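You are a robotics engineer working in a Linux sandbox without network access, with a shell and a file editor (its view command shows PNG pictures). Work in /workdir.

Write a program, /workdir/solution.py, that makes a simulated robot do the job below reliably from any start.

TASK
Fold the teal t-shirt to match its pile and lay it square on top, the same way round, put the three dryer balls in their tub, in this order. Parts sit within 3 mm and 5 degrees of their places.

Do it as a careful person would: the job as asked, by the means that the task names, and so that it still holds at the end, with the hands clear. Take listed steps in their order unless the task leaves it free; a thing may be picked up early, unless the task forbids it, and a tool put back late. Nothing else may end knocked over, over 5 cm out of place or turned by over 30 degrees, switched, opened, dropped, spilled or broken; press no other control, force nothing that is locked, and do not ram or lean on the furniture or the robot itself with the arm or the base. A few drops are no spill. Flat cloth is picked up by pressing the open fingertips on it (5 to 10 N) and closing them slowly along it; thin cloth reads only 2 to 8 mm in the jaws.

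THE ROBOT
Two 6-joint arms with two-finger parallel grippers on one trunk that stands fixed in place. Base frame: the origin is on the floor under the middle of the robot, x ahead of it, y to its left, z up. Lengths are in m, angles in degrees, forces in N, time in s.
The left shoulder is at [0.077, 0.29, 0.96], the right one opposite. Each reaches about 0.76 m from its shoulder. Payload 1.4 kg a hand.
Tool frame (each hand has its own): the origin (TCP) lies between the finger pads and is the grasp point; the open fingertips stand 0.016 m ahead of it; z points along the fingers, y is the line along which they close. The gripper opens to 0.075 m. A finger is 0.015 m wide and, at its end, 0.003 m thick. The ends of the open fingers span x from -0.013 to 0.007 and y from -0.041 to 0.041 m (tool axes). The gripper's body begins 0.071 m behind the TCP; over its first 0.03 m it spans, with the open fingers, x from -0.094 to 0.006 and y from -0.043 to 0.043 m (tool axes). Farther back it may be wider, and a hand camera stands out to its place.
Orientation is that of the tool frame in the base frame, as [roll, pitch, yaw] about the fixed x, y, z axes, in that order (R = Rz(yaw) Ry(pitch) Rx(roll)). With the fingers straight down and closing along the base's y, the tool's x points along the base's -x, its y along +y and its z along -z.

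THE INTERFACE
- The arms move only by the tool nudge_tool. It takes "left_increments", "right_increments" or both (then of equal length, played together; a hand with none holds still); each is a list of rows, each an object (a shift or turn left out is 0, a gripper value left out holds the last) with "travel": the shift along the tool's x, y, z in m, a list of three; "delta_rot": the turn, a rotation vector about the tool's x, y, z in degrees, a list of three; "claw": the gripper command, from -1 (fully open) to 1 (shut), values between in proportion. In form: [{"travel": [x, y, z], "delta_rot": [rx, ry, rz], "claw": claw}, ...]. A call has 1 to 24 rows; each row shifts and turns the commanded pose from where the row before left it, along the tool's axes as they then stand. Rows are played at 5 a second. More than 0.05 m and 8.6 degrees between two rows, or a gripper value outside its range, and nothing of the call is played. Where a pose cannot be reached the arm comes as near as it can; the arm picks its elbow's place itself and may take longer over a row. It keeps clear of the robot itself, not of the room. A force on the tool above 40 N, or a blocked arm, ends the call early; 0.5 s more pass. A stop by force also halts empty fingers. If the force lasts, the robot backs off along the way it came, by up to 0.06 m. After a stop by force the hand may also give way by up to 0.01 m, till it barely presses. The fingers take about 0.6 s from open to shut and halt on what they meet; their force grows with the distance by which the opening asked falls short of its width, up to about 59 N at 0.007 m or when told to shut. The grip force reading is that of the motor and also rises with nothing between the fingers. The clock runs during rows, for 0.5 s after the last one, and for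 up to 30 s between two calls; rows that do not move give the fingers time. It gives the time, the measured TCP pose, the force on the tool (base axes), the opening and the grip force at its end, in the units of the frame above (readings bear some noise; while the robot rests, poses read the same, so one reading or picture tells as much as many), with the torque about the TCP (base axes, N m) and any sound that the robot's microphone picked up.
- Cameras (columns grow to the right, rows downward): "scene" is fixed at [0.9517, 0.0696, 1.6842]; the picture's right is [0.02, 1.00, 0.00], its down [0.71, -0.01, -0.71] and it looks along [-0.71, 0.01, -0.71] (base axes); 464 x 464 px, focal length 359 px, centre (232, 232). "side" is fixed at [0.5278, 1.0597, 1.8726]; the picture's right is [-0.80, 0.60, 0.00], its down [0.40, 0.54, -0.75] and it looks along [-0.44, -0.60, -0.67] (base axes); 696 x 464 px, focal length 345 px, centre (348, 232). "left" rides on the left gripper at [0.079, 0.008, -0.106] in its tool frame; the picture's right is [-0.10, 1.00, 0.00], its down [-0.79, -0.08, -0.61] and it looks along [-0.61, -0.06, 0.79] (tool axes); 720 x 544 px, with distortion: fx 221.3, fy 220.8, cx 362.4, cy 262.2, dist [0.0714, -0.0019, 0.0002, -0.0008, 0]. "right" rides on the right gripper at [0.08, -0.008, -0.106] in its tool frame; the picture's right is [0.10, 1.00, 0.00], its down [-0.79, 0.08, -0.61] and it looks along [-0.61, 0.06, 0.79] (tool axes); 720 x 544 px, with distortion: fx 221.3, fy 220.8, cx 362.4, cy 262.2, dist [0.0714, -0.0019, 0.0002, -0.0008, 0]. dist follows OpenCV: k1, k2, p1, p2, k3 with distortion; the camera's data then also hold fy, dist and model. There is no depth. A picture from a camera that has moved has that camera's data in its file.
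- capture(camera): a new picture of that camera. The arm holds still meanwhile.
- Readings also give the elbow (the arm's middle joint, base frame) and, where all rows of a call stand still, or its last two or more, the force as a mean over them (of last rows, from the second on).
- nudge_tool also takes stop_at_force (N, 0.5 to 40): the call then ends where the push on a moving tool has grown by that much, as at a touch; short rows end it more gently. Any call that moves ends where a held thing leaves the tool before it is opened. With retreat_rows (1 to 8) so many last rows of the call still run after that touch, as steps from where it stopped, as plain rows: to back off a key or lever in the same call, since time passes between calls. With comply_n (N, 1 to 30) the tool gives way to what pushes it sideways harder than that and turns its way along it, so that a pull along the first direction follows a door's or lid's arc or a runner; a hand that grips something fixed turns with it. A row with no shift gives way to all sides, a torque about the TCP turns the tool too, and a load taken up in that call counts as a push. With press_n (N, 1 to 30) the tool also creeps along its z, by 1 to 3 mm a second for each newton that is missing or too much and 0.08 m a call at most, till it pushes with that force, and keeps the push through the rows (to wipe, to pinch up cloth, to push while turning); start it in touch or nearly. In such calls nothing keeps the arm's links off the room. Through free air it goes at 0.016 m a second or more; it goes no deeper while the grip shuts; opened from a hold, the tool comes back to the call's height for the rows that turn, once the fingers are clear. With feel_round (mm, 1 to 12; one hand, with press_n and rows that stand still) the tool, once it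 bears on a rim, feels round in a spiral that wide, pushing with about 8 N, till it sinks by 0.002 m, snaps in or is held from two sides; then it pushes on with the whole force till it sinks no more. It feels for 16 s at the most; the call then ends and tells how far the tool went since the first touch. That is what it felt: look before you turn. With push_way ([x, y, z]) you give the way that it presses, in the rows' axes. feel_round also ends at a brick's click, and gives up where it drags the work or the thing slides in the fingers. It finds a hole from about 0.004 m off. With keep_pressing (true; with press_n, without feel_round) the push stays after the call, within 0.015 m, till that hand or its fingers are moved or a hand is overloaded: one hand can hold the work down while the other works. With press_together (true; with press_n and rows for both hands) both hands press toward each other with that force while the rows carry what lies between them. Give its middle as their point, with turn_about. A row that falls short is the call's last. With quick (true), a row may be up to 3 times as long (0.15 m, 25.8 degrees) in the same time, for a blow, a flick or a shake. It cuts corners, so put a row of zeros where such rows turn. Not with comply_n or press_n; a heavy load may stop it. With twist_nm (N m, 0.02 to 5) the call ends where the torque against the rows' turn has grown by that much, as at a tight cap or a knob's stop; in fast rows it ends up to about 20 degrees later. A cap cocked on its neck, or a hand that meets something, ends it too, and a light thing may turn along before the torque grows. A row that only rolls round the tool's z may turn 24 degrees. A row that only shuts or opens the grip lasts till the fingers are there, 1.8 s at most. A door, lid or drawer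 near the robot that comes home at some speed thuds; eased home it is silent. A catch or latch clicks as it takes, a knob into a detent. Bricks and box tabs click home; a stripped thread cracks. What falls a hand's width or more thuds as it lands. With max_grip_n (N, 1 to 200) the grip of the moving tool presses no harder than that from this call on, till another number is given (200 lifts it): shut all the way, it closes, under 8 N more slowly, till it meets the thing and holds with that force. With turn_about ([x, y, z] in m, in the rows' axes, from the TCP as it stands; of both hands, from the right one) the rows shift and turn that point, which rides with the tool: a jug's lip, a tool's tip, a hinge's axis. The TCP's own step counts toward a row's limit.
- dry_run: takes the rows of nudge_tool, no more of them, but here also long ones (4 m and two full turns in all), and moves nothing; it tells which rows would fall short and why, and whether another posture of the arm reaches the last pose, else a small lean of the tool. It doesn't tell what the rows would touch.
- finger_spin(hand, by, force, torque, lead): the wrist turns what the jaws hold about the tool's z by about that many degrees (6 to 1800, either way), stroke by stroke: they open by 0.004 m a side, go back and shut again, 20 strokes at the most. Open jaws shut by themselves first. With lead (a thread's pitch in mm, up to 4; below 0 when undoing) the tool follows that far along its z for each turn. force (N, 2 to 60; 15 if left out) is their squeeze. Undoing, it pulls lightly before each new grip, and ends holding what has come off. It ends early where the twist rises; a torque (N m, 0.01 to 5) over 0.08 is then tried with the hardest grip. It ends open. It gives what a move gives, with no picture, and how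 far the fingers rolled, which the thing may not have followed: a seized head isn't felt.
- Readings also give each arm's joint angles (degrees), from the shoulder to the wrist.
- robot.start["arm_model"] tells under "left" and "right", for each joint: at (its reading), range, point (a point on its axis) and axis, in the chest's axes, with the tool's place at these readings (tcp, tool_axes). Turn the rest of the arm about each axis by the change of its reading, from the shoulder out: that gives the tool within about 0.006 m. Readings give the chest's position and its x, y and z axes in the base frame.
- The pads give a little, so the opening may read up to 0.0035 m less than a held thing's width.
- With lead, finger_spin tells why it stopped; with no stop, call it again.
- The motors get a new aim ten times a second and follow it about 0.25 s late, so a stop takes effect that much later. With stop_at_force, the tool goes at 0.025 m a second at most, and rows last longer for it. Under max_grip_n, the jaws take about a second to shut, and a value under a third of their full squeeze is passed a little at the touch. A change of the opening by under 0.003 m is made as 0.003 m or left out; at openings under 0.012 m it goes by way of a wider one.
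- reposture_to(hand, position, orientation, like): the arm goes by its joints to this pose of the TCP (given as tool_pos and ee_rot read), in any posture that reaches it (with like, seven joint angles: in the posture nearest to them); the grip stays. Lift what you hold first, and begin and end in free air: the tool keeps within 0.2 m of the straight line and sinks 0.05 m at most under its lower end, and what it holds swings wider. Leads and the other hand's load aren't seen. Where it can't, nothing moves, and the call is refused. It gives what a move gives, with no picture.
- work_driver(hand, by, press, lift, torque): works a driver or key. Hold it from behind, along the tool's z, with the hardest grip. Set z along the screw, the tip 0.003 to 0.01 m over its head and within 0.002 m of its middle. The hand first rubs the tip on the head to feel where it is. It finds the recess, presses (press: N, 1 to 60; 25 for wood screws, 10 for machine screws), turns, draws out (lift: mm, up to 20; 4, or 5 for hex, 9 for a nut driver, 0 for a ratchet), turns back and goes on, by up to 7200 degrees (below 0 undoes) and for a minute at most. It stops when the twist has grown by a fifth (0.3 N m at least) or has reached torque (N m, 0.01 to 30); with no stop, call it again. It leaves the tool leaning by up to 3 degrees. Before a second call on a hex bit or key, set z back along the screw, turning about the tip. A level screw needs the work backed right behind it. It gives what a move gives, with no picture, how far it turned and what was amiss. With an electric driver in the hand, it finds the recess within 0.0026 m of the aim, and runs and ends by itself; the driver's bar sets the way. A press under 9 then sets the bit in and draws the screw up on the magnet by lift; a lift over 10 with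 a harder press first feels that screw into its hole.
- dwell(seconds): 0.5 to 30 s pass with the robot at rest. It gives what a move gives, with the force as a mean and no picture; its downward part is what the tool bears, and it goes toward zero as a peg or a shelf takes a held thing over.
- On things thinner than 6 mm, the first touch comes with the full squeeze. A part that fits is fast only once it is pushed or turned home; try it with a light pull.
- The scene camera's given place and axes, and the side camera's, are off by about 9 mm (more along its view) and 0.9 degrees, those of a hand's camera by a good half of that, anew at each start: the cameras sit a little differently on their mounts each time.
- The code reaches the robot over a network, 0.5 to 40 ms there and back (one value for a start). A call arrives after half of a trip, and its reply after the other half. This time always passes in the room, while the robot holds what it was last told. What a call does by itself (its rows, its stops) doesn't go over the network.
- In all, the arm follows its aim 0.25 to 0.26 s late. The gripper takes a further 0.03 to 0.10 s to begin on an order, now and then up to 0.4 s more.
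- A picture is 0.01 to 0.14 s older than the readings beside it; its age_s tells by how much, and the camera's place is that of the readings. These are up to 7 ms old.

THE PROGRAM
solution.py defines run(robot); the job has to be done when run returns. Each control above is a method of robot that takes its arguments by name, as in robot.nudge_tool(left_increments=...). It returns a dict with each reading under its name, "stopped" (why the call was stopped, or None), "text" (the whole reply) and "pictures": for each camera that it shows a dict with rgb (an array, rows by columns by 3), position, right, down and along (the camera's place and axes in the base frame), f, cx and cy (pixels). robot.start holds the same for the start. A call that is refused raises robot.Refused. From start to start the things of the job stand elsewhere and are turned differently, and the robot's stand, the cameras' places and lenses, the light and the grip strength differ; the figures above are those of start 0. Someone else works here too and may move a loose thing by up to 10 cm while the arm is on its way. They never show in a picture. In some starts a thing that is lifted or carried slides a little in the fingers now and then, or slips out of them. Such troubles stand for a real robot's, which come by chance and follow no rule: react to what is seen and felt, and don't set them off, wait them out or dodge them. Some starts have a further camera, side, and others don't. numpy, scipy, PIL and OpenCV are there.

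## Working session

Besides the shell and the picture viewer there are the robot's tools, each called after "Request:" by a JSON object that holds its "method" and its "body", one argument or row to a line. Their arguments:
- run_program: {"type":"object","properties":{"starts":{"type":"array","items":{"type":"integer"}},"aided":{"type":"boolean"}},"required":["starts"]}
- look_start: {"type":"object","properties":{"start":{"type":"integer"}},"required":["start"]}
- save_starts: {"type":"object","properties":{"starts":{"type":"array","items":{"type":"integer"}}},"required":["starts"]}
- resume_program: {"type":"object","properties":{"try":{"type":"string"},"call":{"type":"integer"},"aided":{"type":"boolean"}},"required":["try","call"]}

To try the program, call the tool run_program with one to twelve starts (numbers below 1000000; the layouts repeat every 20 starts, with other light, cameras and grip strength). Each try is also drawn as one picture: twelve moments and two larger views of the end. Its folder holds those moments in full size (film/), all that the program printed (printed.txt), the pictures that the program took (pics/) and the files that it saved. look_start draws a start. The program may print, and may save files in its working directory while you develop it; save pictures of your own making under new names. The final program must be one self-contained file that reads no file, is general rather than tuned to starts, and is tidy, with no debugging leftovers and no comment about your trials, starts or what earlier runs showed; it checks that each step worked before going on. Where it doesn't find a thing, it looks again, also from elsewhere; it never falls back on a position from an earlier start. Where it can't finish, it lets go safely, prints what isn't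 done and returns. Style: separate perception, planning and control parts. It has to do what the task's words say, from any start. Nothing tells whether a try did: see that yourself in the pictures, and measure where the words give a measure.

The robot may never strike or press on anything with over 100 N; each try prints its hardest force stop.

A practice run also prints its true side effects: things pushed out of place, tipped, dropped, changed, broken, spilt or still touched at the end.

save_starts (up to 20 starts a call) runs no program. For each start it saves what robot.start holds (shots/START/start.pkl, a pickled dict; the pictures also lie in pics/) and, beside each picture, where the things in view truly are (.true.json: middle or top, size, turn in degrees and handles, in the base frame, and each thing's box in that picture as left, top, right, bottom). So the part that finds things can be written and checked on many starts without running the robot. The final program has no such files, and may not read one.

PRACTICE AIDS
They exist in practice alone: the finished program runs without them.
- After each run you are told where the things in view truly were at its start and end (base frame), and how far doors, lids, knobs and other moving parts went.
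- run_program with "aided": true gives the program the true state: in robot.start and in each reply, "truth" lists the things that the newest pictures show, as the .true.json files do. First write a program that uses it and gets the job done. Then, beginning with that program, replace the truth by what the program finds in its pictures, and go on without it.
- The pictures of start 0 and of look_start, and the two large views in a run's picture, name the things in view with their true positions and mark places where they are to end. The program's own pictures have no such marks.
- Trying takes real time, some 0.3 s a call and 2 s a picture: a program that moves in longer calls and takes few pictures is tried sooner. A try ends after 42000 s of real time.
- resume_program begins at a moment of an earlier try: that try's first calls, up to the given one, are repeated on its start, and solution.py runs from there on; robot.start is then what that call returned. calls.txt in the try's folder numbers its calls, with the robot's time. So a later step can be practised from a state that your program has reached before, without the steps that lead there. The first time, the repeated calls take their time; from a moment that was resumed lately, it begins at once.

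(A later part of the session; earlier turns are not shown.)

```bash
cd /workdir && wc -l src/* && cat src/60_job.py && cat exp/c1.py
```

```text
   60 src/10_geometry.py
  204 src/20_camera.py
  222 src/22_scene.py
  163 src/24_shirt.py
  152 src/30_motion.py
  187 src/32_plans.py
  127 src/40_control.py
  285 src/50_handling.py
  359 src/60_job.py
 1759 total


# ======================================================================================
# The job: the shirt
# ======================================================================================

COLLAR_ROOM = 0.015  # from the table's edge to the flat shirt's shoulders
HEM_PULL, HANGING_SLACK = 0.3, 0.11  # the hem's distance from the lifted shoulders, and the lift that the sag takes up
END_LEAN = 24.0
EXTRA_WIDTH, EXTRA_LENGTH = 0.006, 0.014  # of the folded shirt, over the outline of the pile's rounded top


class ShirtJob:
    """Folds the shirt and lays it on the pile. Each step looks first, and gives the step that is to follow."""

    def __init__(self, arms, scout, handler):
        self.arms, self.scout, self.handler = arms, scout, handler
        self.first_grip = self.lay = self.body = self.sighting = None

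    @property
    def middle_line(self):
        return self.scout.table.right + SLEEVE_TIP[0] - 0.004

    def run(self):
        """Go through the steps, trying again or starting over after trouble; tells whether the shirt got done."""
        step, failures, starts = self.open_up, 0, 1
        for _ in range(90):
            try:
                following, failures = step(), 0
            except Trouble as trouble:
                print(f"{step.__name__}: {trouble}")
                self.handler.put_down()
                following, failures = (step, failures + 1) if failures < 2 else (self.open_up, 0)
            if following is None:
                return True
            starts += following == self.open_up and failures == 0
            if starts > 9:
                break
            step = following
        return False

    def start_over(self, reason, grip=None):
        print(f"starting over: {reason}")
        self.first_grip = grip
        return self.open_up

    def open_up(self):
        """Get hold of two tips of the shirt that lie far apart, and lay it out doubled between them."""
        scout, handler, table = self.scout, self.handler, self.scout.table
        first, self.first_grip = self.first_grip, None
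        cloth = scout.find("left", scout.shirt_in)
        if cloth is None:
            return self.fetch
        middle = cloth.places.mean(0)
        grips = [first] if first else []
        grips += sorted(grips_at_tips(cloth, middle, 10), key=lambda grip: grip.edge[0] > middle[0] + 0.03)
        for pick in range(4):
            try:
                held = handler.pinch({"left": grips}, cloth)["left"]
            except OutOfReach:
                return self.fetch
            by_corner = pick > 0 or first is not None and distance(held, first.edge) < 0.05
            handler.trail_out()
            scout.go("right", (table.near + 0.07, table.right + 0.03, table.height + 0.31), 16)
            cloth = scout.shirt_in([scout.eyes.look("right")])
            if cloth is None:
                raise Trouble("the shirt is not in sight")
            grips = grips_at_tips(cloth, self.arms.tip("left")[:2], 3)
            long_enough = distance(grips[0].edge, self.arms.tip("left")[:2]) > NECK[1] - 0.01 * pick
            if by_corner and long_enough and handler.choose_grip("right", grips[:1]):
                break
            handler.let_go()
        else:
            raise Trouble("no two tips of the shirt could be had")
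        handler.pinch({"right": grips[:1]}, cloth)
        side = table.left - 0.3
        hung = handler.hang(side, 0.38, 0.56)
        self.lay = handler.lay_down(hung, side, 0.35, table.near + np.array([-0.03, 0.0, 0.03]),
                                    table.near + np.array([0.39, 0.375, 0.36]), 0.03)
        return self.lay_flat

    def fetch(self):
        """Bring the shirt back to the free part of the table from where only the right hand reaches it."""
        scout, handler = self.scout, self.handler
        cloths = scout.find("right", lambda views: find_cloths(views, scout.pile.height, within=scout.table.cells(WORK_AREA)))
        if cloths is None:
            raise Trouble("the shirt is not in sight")
        cloth = max(cloths, key=lambda cloth: (scout.pile.outside(cloth.places) > 0.01).sum())
        grips = grips_at_tips(cloth, scout.pile.middle, 8)
        handler.pinch({"right": [replace(grip, bite=0.04) for grip in grips]}, cloth)
        handler.carry([[{"right": self.arms.tip("right") + (0, 0, 0.2)}]], 0.24, handler.headings())
        handler.put_down()
        return self.open_up

    def lay_flat(self):
        """Take the shirt by the tops of its sleeves and lay it front down, its collar hanging over the near edge."""
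        scout, handler, table = self.scout, self.handler, self.scout.table
        cloth = scout.look_at_shirt()
        spread = find_spread(cloth, self.lay)
        grips = sleeve_grips(cloth, spread)
        if grips is None:
            return self.start_over("the shirt does not lie open with its back up", grip_to_start_over(cloth, spread))
        handler.pinch({hand: [grip] for hand, grip in grips.items()}, cloth)
        depth = shoulder_line(SLEEVE_GRIP)[1] + 0.01
        hung = handler.hang(self.middle_line, depth, 2 * SLEEVE_GRIP + 0.01)
        self.lay = handler.lay_down(hung, self.middle_line, depth, table.near + np.arange(0.49, 0.38, -0.015),
                                    table.near + np.array([0.006, 0.02, 0.035]), 0.012)
        return self.draw_up

    def flaw_of_flat(self, cloth, flat):
        if cloth.shows_print:
            return "the shirt lies front up"
        return "the shirt does not lie flat" if flat.overlap < 0.84 else None

    def draw_up(self):
        """Draw the shirt away by its hem until its collar lies on the table too."""
        scout, handler, arms = self.scout, self.handler, self.arms
        cloth = scout.look_at_shirt()
        flat = find_flat(cloth)
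        flaw = self.flaw_of_flat(cloth, flat)
        if flaw:
            return self.start_over(flaw, grip_to_start_over(cloth, flat))
        body = flat.outline()
        shoulders = np.mean([flat.place(shoulder_line(side * END_GRIP))[0] for side in (-1, 1)])
        pull = scout.table.near + COLLAR_ROOM - shoulders - 0.008
        if pull > 0.012:
            corners = sorted((np.array(HEM) * (side, 1) for side in (-1, 1)), key=lambda corner: -flat.place(corner)[1])
            handler.pinch({hand: [grip_at_corner(cloth, flat, corner)] + hem_grips(cloth, body, SIDE[hand], 0.025)
                           for hand, corner in zip(HANDS, corners)}, cloth)
            starts = {hand: arms.tip(hand) + (0, 0, 0.025) for hand in HANDS}
            handler.carry(([starts, {hand: starts[hand] + (pull - cut, -0.004 * SIDE[hand], 0) for hand in HANDS}]
                           for cut in np.arange(0, pull, 0.01)), 0.1, handler.headings())
            handler.let_go()
        return self.measure

    def measure(self):
        cloth = self.scout.look_at_shirt()
        flat = find_flat(cloth)
        flaw = self.flaw_of_flat(cloth, flat)
        if flaw:
            return self.start_over(flaw, grip_to_start_over(cloth, flat))
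        self.body, self.sighting = flat.outline(), cloth
        return self.fold_sides

    def follow_body(self):
        """Look at the partly folded shirt and move its body along if it has shifted; None if it is no longer flat."""
        cloth = self.scout.look_at_shirt()
        shift = find_drift(self.sighting, cloth)[0]
        self.body, self.sighting = replace(self.body, middle=self.body.middle + shift), cloth
        core = cloth.grid.paint(replace(self.body, length=self.body.length - 0.1, width=0.13).corners())
        return cloth if cloth.mask[core].mean() > 0.95 else None

    def fold_sides(self):
        """Fold both sides in, flap by flap, to the width of the pile."""
        scout, handler, width = self.scout, self.handler, self.scout.pile.width + EXTRA_WIDTH
        tries = [0] * len(FLAPS)
        while True:
            cloth = self.follow_body()
            if cloth is None:
                return self.start_over("the shirt no longer lies flat")
            choices = [flap_grips(cloth, self.body, width, flap) if count < 2 else [] for flap, count in zip(FLAPS, tries)]
            index = next((index for index, grips in enumerate(choices) if grips), None)
            if index is None:
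                return self.fold_across
            tries[index] += 1
            flap, grips = FLAPS[index], choices[index]
            hand = "right" if flap.side > 0 and distance(grips[0].edge, SHOULDER["right"][:2]) < 0.48 else "left"
            held = handler.pinch({hand: grips}, cloth)[hand]
            start = self.arms.tip(hand)[:2]
            stroke = 2 * max(overhang(self.body, width, flap, held), 0.015) - FOLD_ROUNDING
            arc = fold_arc(start, start - flap.side * stroke * left_of(self.body.way), scout.table.height)
            handler.carry([[{hand: place} for place in arc]], 0.16, handler.headings())
            handler.let_go()

    def fold_across(self):
        """Lift the shoulders, which draws the hem into reach, and lay them over onto the hem."""
        scout, handler, arms, floor = self.scout, self.handler, self.arms, self.scout.table.height
        cloth = self.follow_body()
        strip = cloth and box_along(cloth.places, self.body.way, floor + 0.006)
        if cloth is None or abs(strip.width - scout.pile.width) > 0.05 or cloth.match(strip) < 0.8:
            return self.start_over("the sides did not fold straight")
        held = handler.pinch({hand: [grip] for hand, grip in end_grips(cloth, strip, 1, END_LEAN).items()}, cloth)
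        beyond = strip.length / 2 - strip.local((held["left"] + held["right"]) / 2)[0]
        start, span, headings = (arms.tip("left") + arms.tip("right"))[:2] / 2, handler.span() + 0.003, handler.headings()

        def station(ahead, height):
            return pair_places(start - ahead * strip.way, span, -strip.way, floor + height)

        handler.carry([[station(0, strip.length - beyond - HEM_PULL + HANGING_SLACK)]], 0.2, headings, END_LEAN)
        axis = replace(strip, middle=start)
        hem = find_hem([scout.eyes.look(hand) for hand in HANDS], axis, -HEM_PULL)
        top = scout.pile.length + EXTRA_LENGTH
        end = (HEM_PULL if hem is None else -hem) - strip.length + 2 * top + 0.014 - beyond
        radius = top - beyond
        handler.carry(([station(end - cut - radius, 0.88 * radius), station(end - cut - 0.4 * radius, 0.42 * radius),
                        station(end - cut, 0.03)] for cut in (0, 0.01, 0.02, 0.03)), 0.16, headings, END_LEAN)
        handler.let_go()
        return self.stack

    def stack(self):
        """Take the folded shirt by its fold, carry it over the balls, and lay it on the pile from the collar end on."""
        scout, handler, arms = self.scout, self.handler, self.arms
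        pile = scout.look_at_pile()
        cloth = scout.look_at_shirt(0.012)
        packet = box_around(cloth.places, AHEAD, cloth.height)
        if max(abs(packet.length - pile.length), abs(packet.width - pile.width)) > 0.06 or cloth.match(packet) < 0.8:
            return self.start_over("the folded shirt does not match the pile")
        held = handler.pinch({hand: [grip] for hand, grip in end_grips(cloth, packet, -1, END_LEAN).items()}, cloth)
        hold = packet.local((held["left"] + held["right"]) / 2)
        start, span = (arms.tip("left") + arms.tip("right"))[:2] / 2, handler.span() + 0.003
        depth, turn = packet.length / 2 - hold[0], heading_of(pile.way) - heading_of(packet.way)
        handler.carry([[pair_places(start + ahead * depth * packet.way, span, packet.way, height) for ahead, height in
                        ((0.5, scout.table.height + 0.8 * depth), (0.3, pile.height + depth + 0.07))]],
                      0.2, handler.headings(), END_LEAN)
        headings = {hand: heading + turn for hand, heading in handler.headings().items()}

        def station(ahead, height):
            return pair_places(pile.place(*hold) + ahead * pile.way, span, pile.way, pile.height + height)

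        handler.carry(([station(0.04, depth + 0.08), station(far, depth + 0.02), station(far, depth - 0.02),
                        station(0.35 * far, 0.5 * depth), station(0.015, 0.05), station(0, 0.018)]
                       for far in np.arange(depth + 0.02, depth - 0.08, -0.01)), (0.24, 0.15, 0.12, 0.12, 0.12, 0.12), headings, END_LEAN)
        handler.let_go()
        return self.check_stack

    def check_stack(self):
        scout, pile = self.scout, self.scout.pile
        cloths = scout.find("right", lambda views: find_cloths(views, pile.height + 0.01))
        tops = [cloth for cloth in cloths or [] if pile.outside(cloth.places.mean(0)) < 0]
        if not tops or pile.outside(tops[0].rim).max() > 0.06:
            return self.start_over("the shirt does not lie square on the pile")
        return None


# ======================================================================================
# The job: the balls
# ======================================================================================

BALL_COUNT, BALL_SQUEEZE = 3, 15.0
RELEASE_HEIGHT = 0.018  # of a ball's middle over the tub's rim, so that the fingers open above the rim


class BallJob:
    """Puts the balls in their tub."""

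    def __init__(self, arms, scout):
        self.arms, self.scout = arms, scout

    def run(self):
        """Move ball after ball, looking in between; gives the number of balls that are not seen in the tub."""
        missing = BALL_COUNT
        for _ in range(10):
            try:
                loose, inside = self.look()
                missing = max(BALL_COUNT - len(inside), len(loose))
                if not loose:
                    break
                self.move_ball(loose, inside)
            except Trouble as trouble:
                print(f"balls: {trouble}")
                self.set_down()
        return missing

    def look(self):
        """The balls outside the tub, the nearest first, and those in it."""
        scout, table = self.scout, self.scout.table
        scout.make_way("right")
        scout.go("right", at((scout.tub.middle if scout.tub else table.board) - (0.18, 0.02), table.height + 0.26), 20)
        close = [scout.eyes.look("right")]
        scout.tub = find_tub(close, table) or scout.find("right", lambda views: find_tub(views, table))
        if scout.tub is None:
            raise Trouble("the tub is not in sight")
        inside = [ball for ball in find_balls(close, table.height + BALL_HEIGHT) if scout.tub.outside(ball) < 0]
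        loose = []

        def all_found(views):
            loose[:] = [ball for ball in find_balls(views, table.height + BALL_HEIGHT) if scout.tub.outside(ball) > 0.005
                        and ball[0] > table.near]
            return len(loose) + len(inside) >= BALL_COUNT

        if not scout.find("right", all_found) and not loose:
            scout.find("left", all_found)
        return sorted(loose, key=lambda ball: ball[0]), inside

    def reach(self, hand, place, obstacles, **options):
        """An attitude in which a hand can come down on a place; None if there is none."""
        floor = self.scout.table.height + BALL_HEIGHT - BALL_RADIUS
        for turn in rank_attitudes(hand, place - (0, 0, 0.012), floor, obstacles, **options):
            if self.arms.can_go({hand: [(place + (0, 0, height), turn) for height in (0.12, 0.0)]}):
                return turn
        return None

    def move_ball(self, loose, inside):
        arms, scout, ball = self.arms, self.scout, loose[0]
        obstacles = ball_spheres(loose[1:] + inside) + rim_spheres(scout.tub)
        hand = "right" if ball[1] < 0.08 else "left"
        scout.make_way(hand)
        nearest = min((sphere[:2] for sphere in obstacles), key=lambda place: distance(place, ball[:2]))
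        turn = self.reach(hand, ball, obstacles, jaws=heading_of(nearest - ball[:2]) + 90 if distance(nearest, ball[:2]) < 0.07 else None)
        if turn is None:
            raise Trouble("a ball is out of reach")
        arms.move({hand: [(ball + (0, 0, 0.14), turn), ball + (0, 0, HOVER)]}, (0.5, 0.24), FULL_OPENING)
        seen = find_balls([scout.eyes.look(hand)], ball[2], Grid(ball[:2] - 0.07, ball[:2] + 0.07))
        near = [other for other in seen if distance(other, ball) < 0.025]
        if not near:
            raise Trouble("a ball is no longer where it was seen")
        ball = near[0] - arms.lag(hand)
        arms.move({hand: [ball + (0, 0, 0.045), ball]}, 0.1)
        arms.grip([hand], 0.0, max_grip_n=BALL_SQUEEZE)
        self.check_hold(hand)
        arms.move({hand: [ball + (0, 0, 0.1)]}, 0.2)
        for spot in free_spots(scout.tub, inside):
            spot = at(spot, scout.tub.height + RELEASE_HEIGHT)
            turn = self.reach(hand, spot, obstacles, like=arms.wish[hand], tilt=40)
            if turn is not None:
                break
        else:
            raise Trouble("the tub is out of reach")
        arms.move({hand: [(spot + (0, 0, 0.05), turn)]}, 0.2, rest=1)
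        self.check_hold(hand)
        arms.move({hand: [spot - arms.lag(hand)]}, 0.08)
        arms.grip([hand], 2 * BALL_RADIUS + 0.012)
        arms.rise([hand], 0.1)

    def holds(self, hand):
        return 1.4 * BALL_RADIUS < self.arms.opening(hand) < 2.3 * BALL_RADIUS

    def check_hold(self, hand):
        if not self.holds(hand):
            raise Trouble("the ball is not between the fingers")

    def set_down(self):
        """Put a ball that is still in a hand down on the bare table."""
        arms, table = self.arms, self.scout.table
        for hand in filter(self.holds, HANDS):
            spot = np.array([table.near + 0.12, table.board[1] + 0.08, table.height + BALL_RADIUS + 0.003])
            with suppress(Trouble):
                arms.rise([hand], 0.08)
                arms.move({hand: [(spot + (0, 0, 0.12), attitude(bearing(hand, spot), 6)), spot]}, (0.2, 0.1))
                arms.grip([hand], FULL_OPENING)


def run(robot):
    arms = Arms(robot)
    scout = Scout(robot, arms)
    handler = Handler(arms, scout)
    undone = ["the shirt is not folded and on its pile", "the balls are not in their tub"]
    try:
        scout.survey()
        if ShirtJob(arms, scout, handler).run():
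            missing = BallJob(arms, scout).run()
            undone = [f"{missing} of the balls are not seen in the tub"] if missing else []
    except Trouble as trouble:
        print(trouble)
    handler.let_go()
    with suppress(Trouble):
        scout.make_way("right")
        scout.make_way("left")
    print("Not done: " + "; ".join(undone) if undone else "Done: the shirt lies on its pile and the balls are in their tub.")
_run=run
VARIANTS=globals().get('VARIANTS',lambda n:{})
def rnd(x):
    if isinstance(x,dict): return {k:rnd(v) for k,v in x.items()}
    if isinstance(x,Box): return 'Box(%s hd %.1f L %.3f W %.3f)'%(rnd(x.middle),heading_of(x.way),x.length,x.width)
    if isinstance(x,Spread): return 'Spread(ov %.3f dbl %d o %s hd %.0f shr %.2f)'%(x.overlap,x.doubled,rnd(x.origin),x.heading,x.shrink)
    if isinstance(x,(list,tuple)): return [rnd(v) for v in x]
    if isinstance(x,(np.ndarray,float,np.floating)): return np.round(np.asarray(x,float),3).tolist()
    return x
def run(robot):
    global print; import builtins; print=builtins.print
    bot=Logged(robot,globals().get('MINUTES',100)); G=globals(); saved=[]; say=print
    def patch(owner,name,new):
        d=owner if isinstance(owner,dict) else None; old=d[name] if d is not None else getattr(owner,name); saved.append((owner,name,old))
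        d.__setitem__(name,new) if d is not None else setattr(owner,name,new); return old
    def shirt():
        t=bot.thing('teal t-shirt') if bot.truth else None
        return t and ((np.array(t[0]['own_corners']+[t[0]['neck']])*1000).round().astype(int).tolist(),t[0].get('top_z'))
    def spy(owner,name,before=None,after=None):
        def new(*a,**k):
            if before: before(*a)
            r=old(*a,**k)
            if after: after(r,*a)
            return r
        new.__name__=name; old=patch(owner,name,new)
    def shots(*a):
        for c in ('scene','side'):
            if c in bot.start['pictures']: bot.capture(camera=c)
    V=VARIANTS(bot.number); bot.note('variant',V)
    for k,v in V.items(): patch(G,k,v)
    print=lambda *a:bot.note('PRINT',*a); jobs=[]
    for n in ('open_up','fetch','lay_flat','draw_up','measure','fold_sides','fold_across','stack','check_stack'):
        spy(ShirtJob,n,lambda s,n=n:(jobs.append(s),bot.note('==',n,'min %.0f'%((time.time()-bot.t0)/60),shirt())))
    spy(Scout,'survey',None,lambda r,s:bot.note(rnd(list(vars(s.table).values())),rnd(s.pile),s.pile.height,rnd(s.tub),bot.truth and bot.thing('folded teal t-shirt')[-1:]))
    spy(Scout,'look_closer',None,lambda r,s,h,p,c:bot.note('  closer',h,rnd(p),(r*1000).round().tolist()))
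    spy(Handler,'pinch',None,lambda r,s,*a:bot.note('  held',rnd(r),[(s.arms.opening(h),round(np.degrees(np.arccos(-s.arms.turn(h).apply([0,0,1])[2]))),round(s.arms.heading(h))) for h in r],shirt()))
    spy(Handler,'carry',None,lambda r,s,*a:len(r)>1 and bot.note('  carried',rnd(r[0]),rnd(r[-1]),[s.arms.opening(h) for h in r[0]]))
    spy(Handler,'hang',None,lambda r,s,*a:(shots(),bot.note('  hung',rnd(r),shirt())))
    spy(Handler,'let_go',None,lambda r,s:bot.note('  let go',shirt()))
    spy(ShirtJob,'follow_body',None,lambda r,s:bot.note('  body',rnd(s.body),r and rnd(box_along(r.places,s.body.way,0))))
    spy(G,'find_spread',None,lambda r,c,*a:bot.note('  spread',rnd(r),'print %.1f'%(c.printed.sum()*0.04)))
    spy(G,'find_hem',None,lambda r,v,s,e:(shots(),bot.note('  hem',rnd(r),r and rnd(s.place(r,0)),shirt())))
    spy(G,'end_grips',lambda c,b,*a:bot.note('  box',rnd(b),'match %.2f'%c.match(b)))
    spy(Scout,'look_at_pile',None,lambda r,s:(shots(),bot.note('  pile',rnd(r))))
    spy(BallJob,'run',lambda s:(shots(),bot.note('== balls',bot.truth and bot.thing('teal t-shirt'))),lambda r,s:bot.note('missing',r))
    spy(BallJob,'look',None,lambda r,s:bot.note('  balls',rnd(r),rnd(s.scout.tub),bot.truth and [t['centre'] for t in bot.thing('dryer ball')]))
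    try:
        try: _run(bot)
        except Late:
            bot.note('LATE'); say('late'); j=jobs[-1]; j.arms.reading=bot.dwell(seconds=0.5); j.arms.aim_where_they_are(HANDS); j.handler.put_down(); BallJob(j.arms,j.scout).run()
    except BaseException: bot.note(traceback.format_exc()); say('failed')
    finally:
        print=say
        for owner,name,old in saved[::-1]: owner.__setitem__(name,old) if isinstance(owner,dict) else setattr(owner,name,old)
    print('min %.0f'%((time.time()-bot.t0)/60))
```

```bash
cd /workdir && cat src/32_plans.py src/50_handling.py
```

```text
# ======================================================================================
# Planning: where to take hold of the shirt, and where to carry it
# ======================================================================================

PINCH_OPENING, PINCH_LEAN = 0.044, 42.0
SLEEVE_GRIP = 0.2  # from the shirt's middle line, for laying it flat
END_GRIP = 0.08  # from the middle line, for holding the narrow shirt by an end
SIDE = {"left": -1, "right": 1}  # the sign of a hand's side, across a shirt whose collar is toward the robot


@dataclass
class Grip:
    """A pinch at the cloth's outline: one finger goes on the cloth, a bite inward from the edge."""
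    edge: np.ndarray
    inward: np.ndarray
    bite: float = 0.026
    like: Rotation = None

    def middle(self, table, turn=None):
        """The place midway between the open fingers, both of which must come down on the table."""
        jaws = self.inward if turn is None else unit(turn.apply([0, 1, 0])[:2])
        middle = self.edge + self.bite * self.inward - jaws * np.sign(jaws @ self.inward) * PINCH_OPENING / 2
        margin = np.abs(jaws) * PINCH_OPENING / 2 + 0.017
        return np.array([max(middle[0], table.near + margin[0]), min(middle[1], table.left - margin[1])])


def grip_near(cloth, place, **options):
    """A grip at the point of the outline nearest to a place."""
    rim, places = cloth.rim, cloth.places
    edge = rim[np.linalg.norm(rim - place, axis=1).argmin()]
    return Grip(edge, unit(places[np.linalg.norm(places - edge, axis=1) < 0.04].mean(0) - edge), **options)


def grip_at_tip(cloth, place, outward, radius=0.06, **options):
    """A grip at the point that sticks out farthest along outward, near a place."""
    rim = cloth.rim
    apart = np.linalg.norm(rim - place, axis=1)
    rim = rim[apart < max(radius, apart.min() + 0.02)]
    height = rim @ unit(outward)
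    return grip_near(cloth, rim[height > height.max() - 0.004].mean(0), **options)


def grip_along(cloth, place, outward, **options):
    """A grip where the line from a place along outward last leaves the cloth."""
    offsets = cloth.rim - place
    edge = cloth.rim[(offsets @ outward - 10 * (np.abs(offsets @ left_of(outward)) - 0.002).clip(0)).argmax()]
    return Grip(edge, -outward, **options)


def grips_at_tips(cloth, place, count):
    """Grips at points that stick out far from a place, well apart, the farthest first."""
    rim, grips = cloth.rim, []
    while len(rim) and len(grips) < count:
        tip = rim[np.linalg.norm(rim - place, axis=1).argmax()]
        grips.append(grip_at_tip(cloth, tip, tip - place, 0.02))
        rim = rim[np.linalg.norm(rim - tip, axis=1) > 0.05]
    return grips


def grip_at_corner(cloth, spread, corner):
    return grip_at_tip(cloth, spread.place(corner), spread.way_at(corner, (np.sign(corner[0]), -1)))


def sleeve_grips(cloth, spread):
    """Grips at the tops of the sleeves, by hand, if the shirt can be laid front down from them; else None."""
    points = [shoulder_line(side * SLEEVE_GRIP) for side in (-1, 1)]
    grips = sorted((grip_near(cloth, spread.place(point), bite=0.022) for point in points), key=lambda grip: -grip.edge[1])
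    across = grips[0].edge - grips[1].edge
    if (spread.overlap > 0.8 and not cloth.shows_print and all(spread.lies_free(point) for point in points)
            and np.linalg.norm(across) > 1.6 * SLEEVE_GRIP and across[1] > 0.18 and spread.way_at(NAPE)[0] < 0):
        return dict(zip(HANDS, grips))
    return None


def grip_to_start_over(cloth, spread):
    """A grip for the left hand at a tip of the shirt from which it will come to lie the other way up, or more open.

    That is the wearer's right hem corner if the body lies open, and otherwise the tip that the right hand held."""
    corners = [np.array(HEM) * (side, 1) for side in (-1, 1)]
    across = spread.place(corners[0]) - spread.place(corners[1])
    if spread.overlap > 0.8 and np.linalg.norm(across) > 1.8 * HEM[0] and abs(unit(across)[1]) > 0.92:
        wearers_right = left_of(spread.way_at((0.0, 0.1))) * (1 if cloth.shows_print else -1)
        return grip_at_corner(cloth, spread, max(corners, key=lambda corner: spread.place(corner) @ wearers_right))
    return grip_at_tip(cloth, spread.lay.middle - (0, spread.lay.span / 2), (0.3, -1.0))


def hem_grips(cloth, body, side, first):
    """Grips at one side of the shirt's hem, from first above the hem on, each nearer to the robot than the last."""
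    return [grip_along(cloth, body.place(up - body.length / 2, 0), side * left_of(body.way), bite=0.022)
            for up in np.arange(first, 0.13, 0.015)]


def end_grips(cloth, box, end, lean):
    """Grips, by hand, at one end (1 or -1) of a narrow shirt that lies away from the robot, the hands back to back."""
    grips = sorted((grip_along(cloth, box.place(0, side * END_GRIP), end * box.way, bite=0.03) for side in (-1, 1)),
                   key=lambda grip: -grip.edge[1])
    for hand, grip in zip(HANDS, grips):
        grip.like = attitude(heading_of(grip.inward) + 85 * SIDE[hand], lean)
    return dict(zip(HANDS, grips))


@dataclass
class Flap:
    """A part of one side of the shirt, from low to high above the hem, and whether it is held at its tip."""
    side: int
    low: float
    high: float
    by_tip: bool


FLAPS = [Flap(1, 0.02, 0.12, False), Flap(-1, 0.02, 0.12, False), Flap(1, 0.24, 0.46, True), Flap(-1, 0.24, 0.46, True),
         Flap(1, 0.1, 0.26, True), Flap(-1, 0.1, 0.26, True)]
HEM_TAPER, FOLD_ROUNDING, FOLD_TOLERANCE = 0.012, 0.004, 0.018


def fold_line(body, width, places):
    """How far from the middle line the sides are to be folded at these places; the hem ends up a little narrower."""
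    return width / 2 - HEM_TAPER * np.clip(0.7 - body.local(places)[..., 0] / body.length * 1.4, 0, 1.2) / 1.2


def overhang(body, width, flap, places):
    """How far places stick out over the fold line on a flap's side."""
    return flap.side * body.local(places)[..., 1] - fold_line(body, width, places)


def flap_grips(cloth, body, width, flap):
    """Grips for folding a flap in, the best first; none if it lies within the fold line."""
    rim = cloth.rim
    up = body.local(rim)[:, 0] + body.length / 2
    rim = rim[(up > flap.low) & (up < flap.high)]
    excess = overhang(body, width, flap, rim)
    if not len(rim) or excess.max() < FOLD_TOLERANCE:
        return []
    if flap.by_tip:
        return [grip_near(cloth, rim[excess > excess.max() - 0.004].mean(0))]
    return [grip for grip in hem_grips(cloth, body, flap.side, 0.035)
            if overhang(body, width, flap, grip.edge) > 0.7 * excess.max()]


def fold_arc(start, end, base):
    """Places that carry a pinched edge over to the far side of a fold without dragging what lies flat."""
    half = distance(start, end) / 2
    return [at(start + share * (end - start), base + max(0.85 * half * height, 0.022))
            for share, height in ((0.2, 0.55), (0.5, 1.0), (0.8, 0.6), (1.0, 0.0))]


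def carry_pose(hand, tip, heading, lean, floor, obstacles):
    """A pose with the fingertips at tip and the fingers about down at this heading, as far as reach and room allow."""
    out = bearing(hand, tip)
    wish = attitude(out + np.clip(wrap(heading - out), -95, 95), lean)
    place = tip - fingertip_offset(wish.as_matrix())
    for _ in range(2):
        turn = lean_into_reach(hand, place[None], Rotation.concatenate([wish]))[0]
        place = tip - fingertip_offset(turn.as_matrix())
    if room_for(place, turn.as_matrix(), floor, obstacles) > 0.012:
        return place, wish
    for turn in rank_attitudes(hand, tip, floor, obstacles, like=turn, tilt=90, above=0.03):
        return tip - fingertip_offset(turn.as_matrix()), turn
    raise Trouble(f"the {hand} hand has no room at {tip.round(2)}")


def pair_places(middle, span, way, height):
    """Places of both hands, span apart and square to a way, the left hand on its left."""
    return {hand: at(middle - SIDE[hand] * left_of(way) * span / 2, height) for hand in HANDS}


# ======================================================================================
# Planning: the balls
# ======================================================================================

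def ball_spheres(balls):
    return [np.r_[ball, BALL_RADIUS] for ball in balls]


def rim_spheres(tub):
    corners = tub.corners(-0.01)
    return [np.r_[place, tub.height - 0.012, 0.012] for first, second in zip(corners, np.roll(corners, 1, axis=0))
            for place in np.linspace(first, second, 5, endpoint=False)]


def free_spots(tub, inside):
    """Places over the tub at which to let a ball go, those clear of the balls in it and near the robot first."""
    spread = tub.width / 2 - BALL_RADIUS - 0.014
    spots = [tub.place(along, across) for along in (-spread, 0, spread) for across in (-spread, spread, 0)]
    return sorted(spots, key=lambda spot: -min([distance(spot, ball[:2]) for ball in inside] + [2.2 * BALL_RADIUS]))


# ======================================================================================
# Control: looking about
# ======================================================================================

# Poses (place, lean) from which a hand's camera shows its side of the table: the usual two, then two more.
LOOKOUTS = {"left": [((0.42, 0.22, 1.07), 22), ((0.25, 0.22, 1.05), 13), ((0.3, 0.02, 1.08), 20), ((0.3, 0.45, 1.08), 20)],
            "right": [((0.42, -0.25, 1.07), 22), ((0.26, -0.36, 1.07), 19), ((0.3, -0.5, 1.08), 20), ((0.3, -0.15, 1.08), 20)]}
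PARKING = {"left": ((0.3, 0.48, 1.05), 15), "right": LOOKOUTS["right"][1]}
FINGER_LENGTH = 0.016


class Scout:
    """Looks about, and keeps what is known of the table and of the things that stand on it."""

    def __init__(self, robot, arms):
        self.arms, self.eyes = arms, Eyes(robot, arms)
        self.start_views = {hand: View(robot.start["pictures"][hand], arms.place(hand), arms.turn(hand), arms.opening(hand))
                            for hand in HANDS}
        self.table = self.pile = self.tub = None
        self.balls = []

    def go(self, hand, place, lean):
        """Take an empty hand up and to a pose high over the table."""
        arms = self.arms
        if self.table and arms.tip(hand)[2] < self.table.height + 0.1:
            arms.rise([hand], 0.11)
        if distance(arms.aim[hand][0], place) > 0.005:
            arms.swing_to(hand, place, attitude(0, lean), FULL_OPENING)

    def make_way(self, hand):
        """Park the other hand; this one first, if it is the farther over on the wrong side."""
        other = OTHER[hand]
        if self.arms.place(hand)[1] * SIDE[hand] > max(self.arms.place(other)[1] * SIDE[other], 0.1):
            self.go(hand, *PARKING[hand])
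        self.go(other, *PARKING[other])

    def find(self, hand, finder):
        """What finder makes of a hand's views from its usual lookouts or, failing that, from more of them; else None."""
        self.make_way(hand)
        views, found = [], None
        for lookout in LOOKOUTS[hand]:
            self.go(hand, *lookout)
            views.append(self.eyes.look(hand))
            found = finder(views) if len(views) > 1 else None
            if found:
                break
        return found or None

    def calibrate(self):
        views = {hand: [self.start_views[hand]] for hand in HANDS}
        for index in (0, 1):
            self.arms.move({hand: [(LOOKOUTS[hand][index][0], attitude(0, LOOKOUTS[hand][index][1]))] for hand in HANDS},
                           0.7, FULL_OPENING)
            for hand in HANDS:
                views[hand].append(self.eyes.shoot(hand))
        for hand in HANDS:
            self.eyes.calibrate(hand, views[hand])
        return views["left"][1:], views["right"][1:]

    def survey(self):
        """Put the cameras right, and find the table, the pile, the balls and the tub."""
        left, right = self.calibrate()
        height = find_table_height(left + right)
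        table = find_table(left + right, height) or self.find("right", lambda views: find_table(left + views, height))
        pile = find_pile(right, height + 0.03) or self.find("right", lambda views: find_pile(views, height + 0.03))
        if table is None or pile is None:
            raise Trouble("the table with the balls, or the pile, is not in sight")
        rgb, seen = from_above(left, WORK_AREA, height)
        bare = places_of(WORK_AREA, morph(WORK_AREA, is_wood(rgb) & seen, cv2.MORPH_ERODE, 0.07))
        spot = bare[np.linalg.norm(bare - (table.near + 0.18, table.left - 0.15), axis=1).argmin()]
        heights = self.feel_heights({"left": at(spot, height), "right": at(pile.middle, pile.height)})
        self.table = find_table(left + right + list(self.start_views.values()), heights["left"]) or table
        self.pile = find_pile(right, heights["right"]) or pile
        self.balls, self.tub = find_balls(right, self.table.height + BALL_HEIGHT), find_tub(right, self.table)

    def feel_heights(self, places):
        """Lower the fingers onto surfaces that are about at these places; gives the surfaces' heights."""
        arms, heights = self.arms, {}
        arms.move({hand: [(place + (0, 0, 0.12), attitude(bearing(hand, place), 8)), place + (0, 0, 0.04)]
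                   for hand, place in places.items()}, (0.5, 0.15), opening=0.02, rest=1)
        sag = {hand: arms.lag(hand)[2] for hand in places}
        for _ in range(12):
            arms.move({hand: [arms.aim[hand][0] - (0, 0, 0.007)] for hand in places if hand not in heights}, 0.035)
            heights.update({hand: arms.place(hand)[2] - FINGER_LENGTH for hand in places
                            if hand not in heights and arms.lag(hand)[2] - sag[hand] > 0.007})
            if len(heights) == len(places):
                break
        arms.rise(places, 0.12)
        if len(heights) < len(places):
            raise Trouble("there is no surface where one was seen")
        return heights

    def shirt_in(self, views, thickness=0.004):
        """The largest teal thing on the table to the left of the pile; None if there is none."""
        beside_pile = WORK_AREA.points(0)[..., 1] > self.pile.corners(0.03)[:, 1].max()
        cloths = find_cloths(views, self.table.height + thickness, within=self.table.cells(WORK_AREA) & beside_pile)
        return cloths[0] if cloths else None

    def look_at_shirt(self, thickness=0.004):
        cloth = self.find("left", lambda views: self.shirt_in(views, thickness))
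        if cloth is None:
            raise Trouble("the shirt is not in sight")
        return cloth

    def look_at_pile(self):
        pile = self.find("right", lambda views: find_pile(views, self.pile.height))
        if pile is None:
            raise Trouble("the pile is not in sight")
        self.pile = pile
        return pile

    def look_closer(self, hand, place, cloth):
        """How far from this place the part of the shirt that was seen there shows to the hand above it."""
        grid = Grid(place - 0.12, place + 0.12)
        around = np.linalg.norm(grid.points(0)[..., :2] - place, axis=-1) < 0.065
        within = grid.place(np.moveaxis(np.indices(grid.shape), 0, -1))
        for near in find_cloths([self.eyes.look(hand)], cloth.height, grid, 0.0005, cloth.grid.value(cloth.seen, within))[:1]:
            shift, misfit = find_shift(cloth, near, around, 0.024)
            if misfit < 0.22:
                return shift
        raise Trouble("the shirt is no longer where it was seen")

    def floor_at(self, place):
        return self.pile.height if self.pile.outside(place) < 0.03 else self.table.height

    def obstacles(self):
        return ball_spheres(self.balls) + (rim_spheres(self.tub) if self.tub else [])


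# ======================================================================================
# Control: handling cloth
# ======================================================================================

HOVER, PRESS = 0.07, 0.009
LEAST_HOLD = 0.0008


class Handler:
    """The ways in which the hands take, carry and lay cloth."""

    def __init__(self, arms, scout):
        self.arms, self.scout = arms, scout
        self.holding = set()

    def holds(self, hand):
        return self.arms.opening(hand) > LEAST_HOLD

    def headings(self):
        return {hand: self.arms.heading(hand) for hand in self.holding}

    def span(self):
        return distance(self.arms.tip("left")[:2], self.arms.tip("right")[:2])

    def over(self, grip, turn, height):
        """The TCP's place when the fingertips stand this high over a grip."""
        middle = grip.middle(self.scout.table, turn)
        return at(middle, self.scout.floor_at(middle) + height) - fingertip_offset(turn.as_matrix())

    def choose_grip(self, hand, grips, others=()):
        """The first of these grips that a hand can get at from where it is, and its attitude there; else None."""
        obstacles = self.scout.obstacles() + list(others)
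        if OTHER[hand] in self.holding:
            obstacles += hand_body(*self.arms.aim[OTHER[hand]])
        for grip in grips:
            middle = grip.middle(self.scout.table)
            floor = self.scout.floor_at(middle)
            for turn in rank_attitudes(hand, at(middle, floor), floor, obstacles, heading_of(grip.inward), grip.like,
                                       most_lean=PINCH_LEAN):
                if self.arms.can_go({hand: [(self.over(grip, turn, height), turn) for height in (0.15, HOVER, -PRESS)]}):
                    return grip, turn
        return None

    def approach(self, choices):
        """Bring each hand over the first of its grips that it can get at; gives these grips and the attitudes."""
        chosen, bodies = {}, []
        for hand, grips in choices.items():
            if OTHER[hand] not in self.holding | set(chosen):
                self.scout.make_way(hand)
            chosen[hand] = self.choose_grip(hand, grips, bodies)
            if chosen[hand] is None:
                raise OutOfReach(f"the {hand} hand cannot get at the shirt")
            grip, turn = chosen[hand]
            self.arms.move({hand: [(self.over(grip, turn, height), turn) for height in (0.15, HOVER)]}, (0.6, 0.3), PINCH_OPENING)
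            bodies = hand_body(self.over(grip, turn, 0), turn)
        return chosen

    def pinch(self, choices, cloth):
        """Take the cloth with each hand at one of its grips; gives the places of this sighting that the hands then hold."""
        arms, chosen = self.arms, self.approach(choices)
        held, empty = {}, list(chosen)
        for deeper in (0.0, 0.008, 0.016):
            shifts, paths = {}, {}
            for hand in empty:
                grip, turn = chosen[hand]
                shifts[hand] = self.scout.look_closer(hand, grip.edge, cloth)
                grip = replace(grip, edge=grip.edge + shifts[hand], bite=grip.bite + deeper)
                paths[hand] = [self.over(grip, turn, height) for height in (0.018, -PRESS - deeper / 3)]
            arms.move(paths, (0.14, 0.034))
            self.holding |= set(empty)
            arms.grip(empty, 0.0)
            held.update({hand: arms.tip(hand)[:2] - shifts[hand] for hand in empty})
            empty = [hand for hand in empty if not self.holds(hand)]
            if not empty:
                return held
            self.holding -= set(empty)
            arms.rise(empty, 0.025)
            arms.move({hand: [self.over(*chosen[hand], HOVER)] for hand in empty}, 0.2, PINCH_OPENING)
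        raise Trouble(f"the {empty[0]} hand gets no cloth between its fingers")

    def carry(self, routes, speeds, headings, lean=0.0):
        """Take the holding hands along the first route that they can go: stations, each a place for every hand's fingertips."""
        scout = self.scout
        for stations in routes:
            try:
                paths = {hand: [carry_pose(hand, station[hand], headings[hand], lean, scout.floor_at(station[hand]),
                                           scout.obstacles()) for station in stations] for hand in stations[0]}
            except Trouble:
                continue
            if self.arms.can_go(paths):
                self.arms.move(paths, speeds)
                if not all(self.holds(hand) for hand in self.holding):
                    raise Trouble("the shirt has slipped out of a hand")
                return stations
        raise Trouble("the hands cannot carry the shirt that way")

    def let_go(self):
        hands, self.holding = sorted(self.holding), set()
        if hands:
            with suppress(Trouble):
                self.arms.grip(hands, 0.03)
            self.arms.rise(hands, 0.12)

    def put_down(self):
        """Lower whatever the hands still hold onto the free part of the table, and let go."""
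        arms, table = self.arms, self.scout.table
        with suppress(Trouble):
            for hand in [hand for hand in self.holding if not self.holds(hand)]:
                self.holding.remove(hand)
                self.scout.go(hand, *PARKING[hand])
            tips = {hand: arms.tip(hand) for hand in self.holding}
            middle = np.mean(list(tips.values()) or [at(table.board, 0)], axis=0)
            if middle[2] > table.height + 0.12:
                spot = np.array([table.near + 0.17, table.right + (0.28 if "left" in tips else 0.19)])
                highs = table.height + np.array([0.55, 0.45, 0.35]) if middle[1] < table.right + 0.12 else [middle[2]]
                self.carry(([{hand: place + tip - middle for hand, tip in tips.items()}
                             for place in (at(middle, high), at(spot, high), at(spot, table.height + 0.09))] for high in highs),
                           0.3, self.headings())
        self.let_go()

    def trail_out(self):
        """Hang the shirt from the left hand and draw it out along the table, which leaves its lowest tip at the far end."""
        table, start = self.scout.table, self.arms.tip("left")
        first, last = np.array([table.near + 0.12, table.right + 0.02]), np.array([table.near + 0.19, table.left - 0.06])
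        path = [at((start[:2] + first) / 2, table.height + 0.45), at(first, table.height + 0.6),
                at(last - (0, 0.04), table.height + 0.06), at(last, table.height + 0.02)]
        self.carry([[{"left": place} for place in path]], (0.45, 0.45, 0.3, 0.15), self.headings())

    def hang(self, side, depth, widest):
        """Lift the shirt clear with both hands and draw it taut; gives the hands' span and their headings."""
        table, arms, span = self.scout.table, self.arms, self.span()
        swing = 90 - heading_of(arms.tip("left") - arms.tip("right"))
        headings = {hand: heading + swing for hand, heading in self.headings().items()}
        middle, height = np.array([table.near + 0.14, side]), table.height + depth + 0.05
        lifted = {hand: arms.tip(hand) + (0, 0, 0.09) for hand in HANDS}
        self.carry([[lifted]], 0.2, self.headings())
        self.carry([[pair_places(middle, span, AHEAD, height)]], 0.4, headings)
        while span < widest:
            span += 0.02
            self.carry([[pair_places(middle, span, AHEAD, height)]], 0.1, headings)
            if span - self.span() > 0.014:
                return self.span(), headings
        return span, headings

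    def lay_down(self, hung, side, depth, starts, ends, drop):
        """Lay the hanging shirt on the table by drawing it from one of starts to one of ends, measured ahead of the robot."""
        (span, headings), floor = hung, self.scout.table.height
        way = np.sign(ends[0] - starts[0])
        routes = ([pair_places(np.array([ahead, side]), span, AHEAD, floor + height) for ahead, height in
                   ((start, depth + 0.04), (start + 0.09 * way, depth - 0.03), (end - 0.04 * way, drop + 0.05), (end, drop))]
                  for end in ends for start in starts)
        last = self.carry(routes, (0.3, 0.24, 0.24, 0.12), headings)[-1]
        self.let_go()
        return Lay((last["left"] + last["right"])[:2] / 2, span, -way * AHEAD)
```

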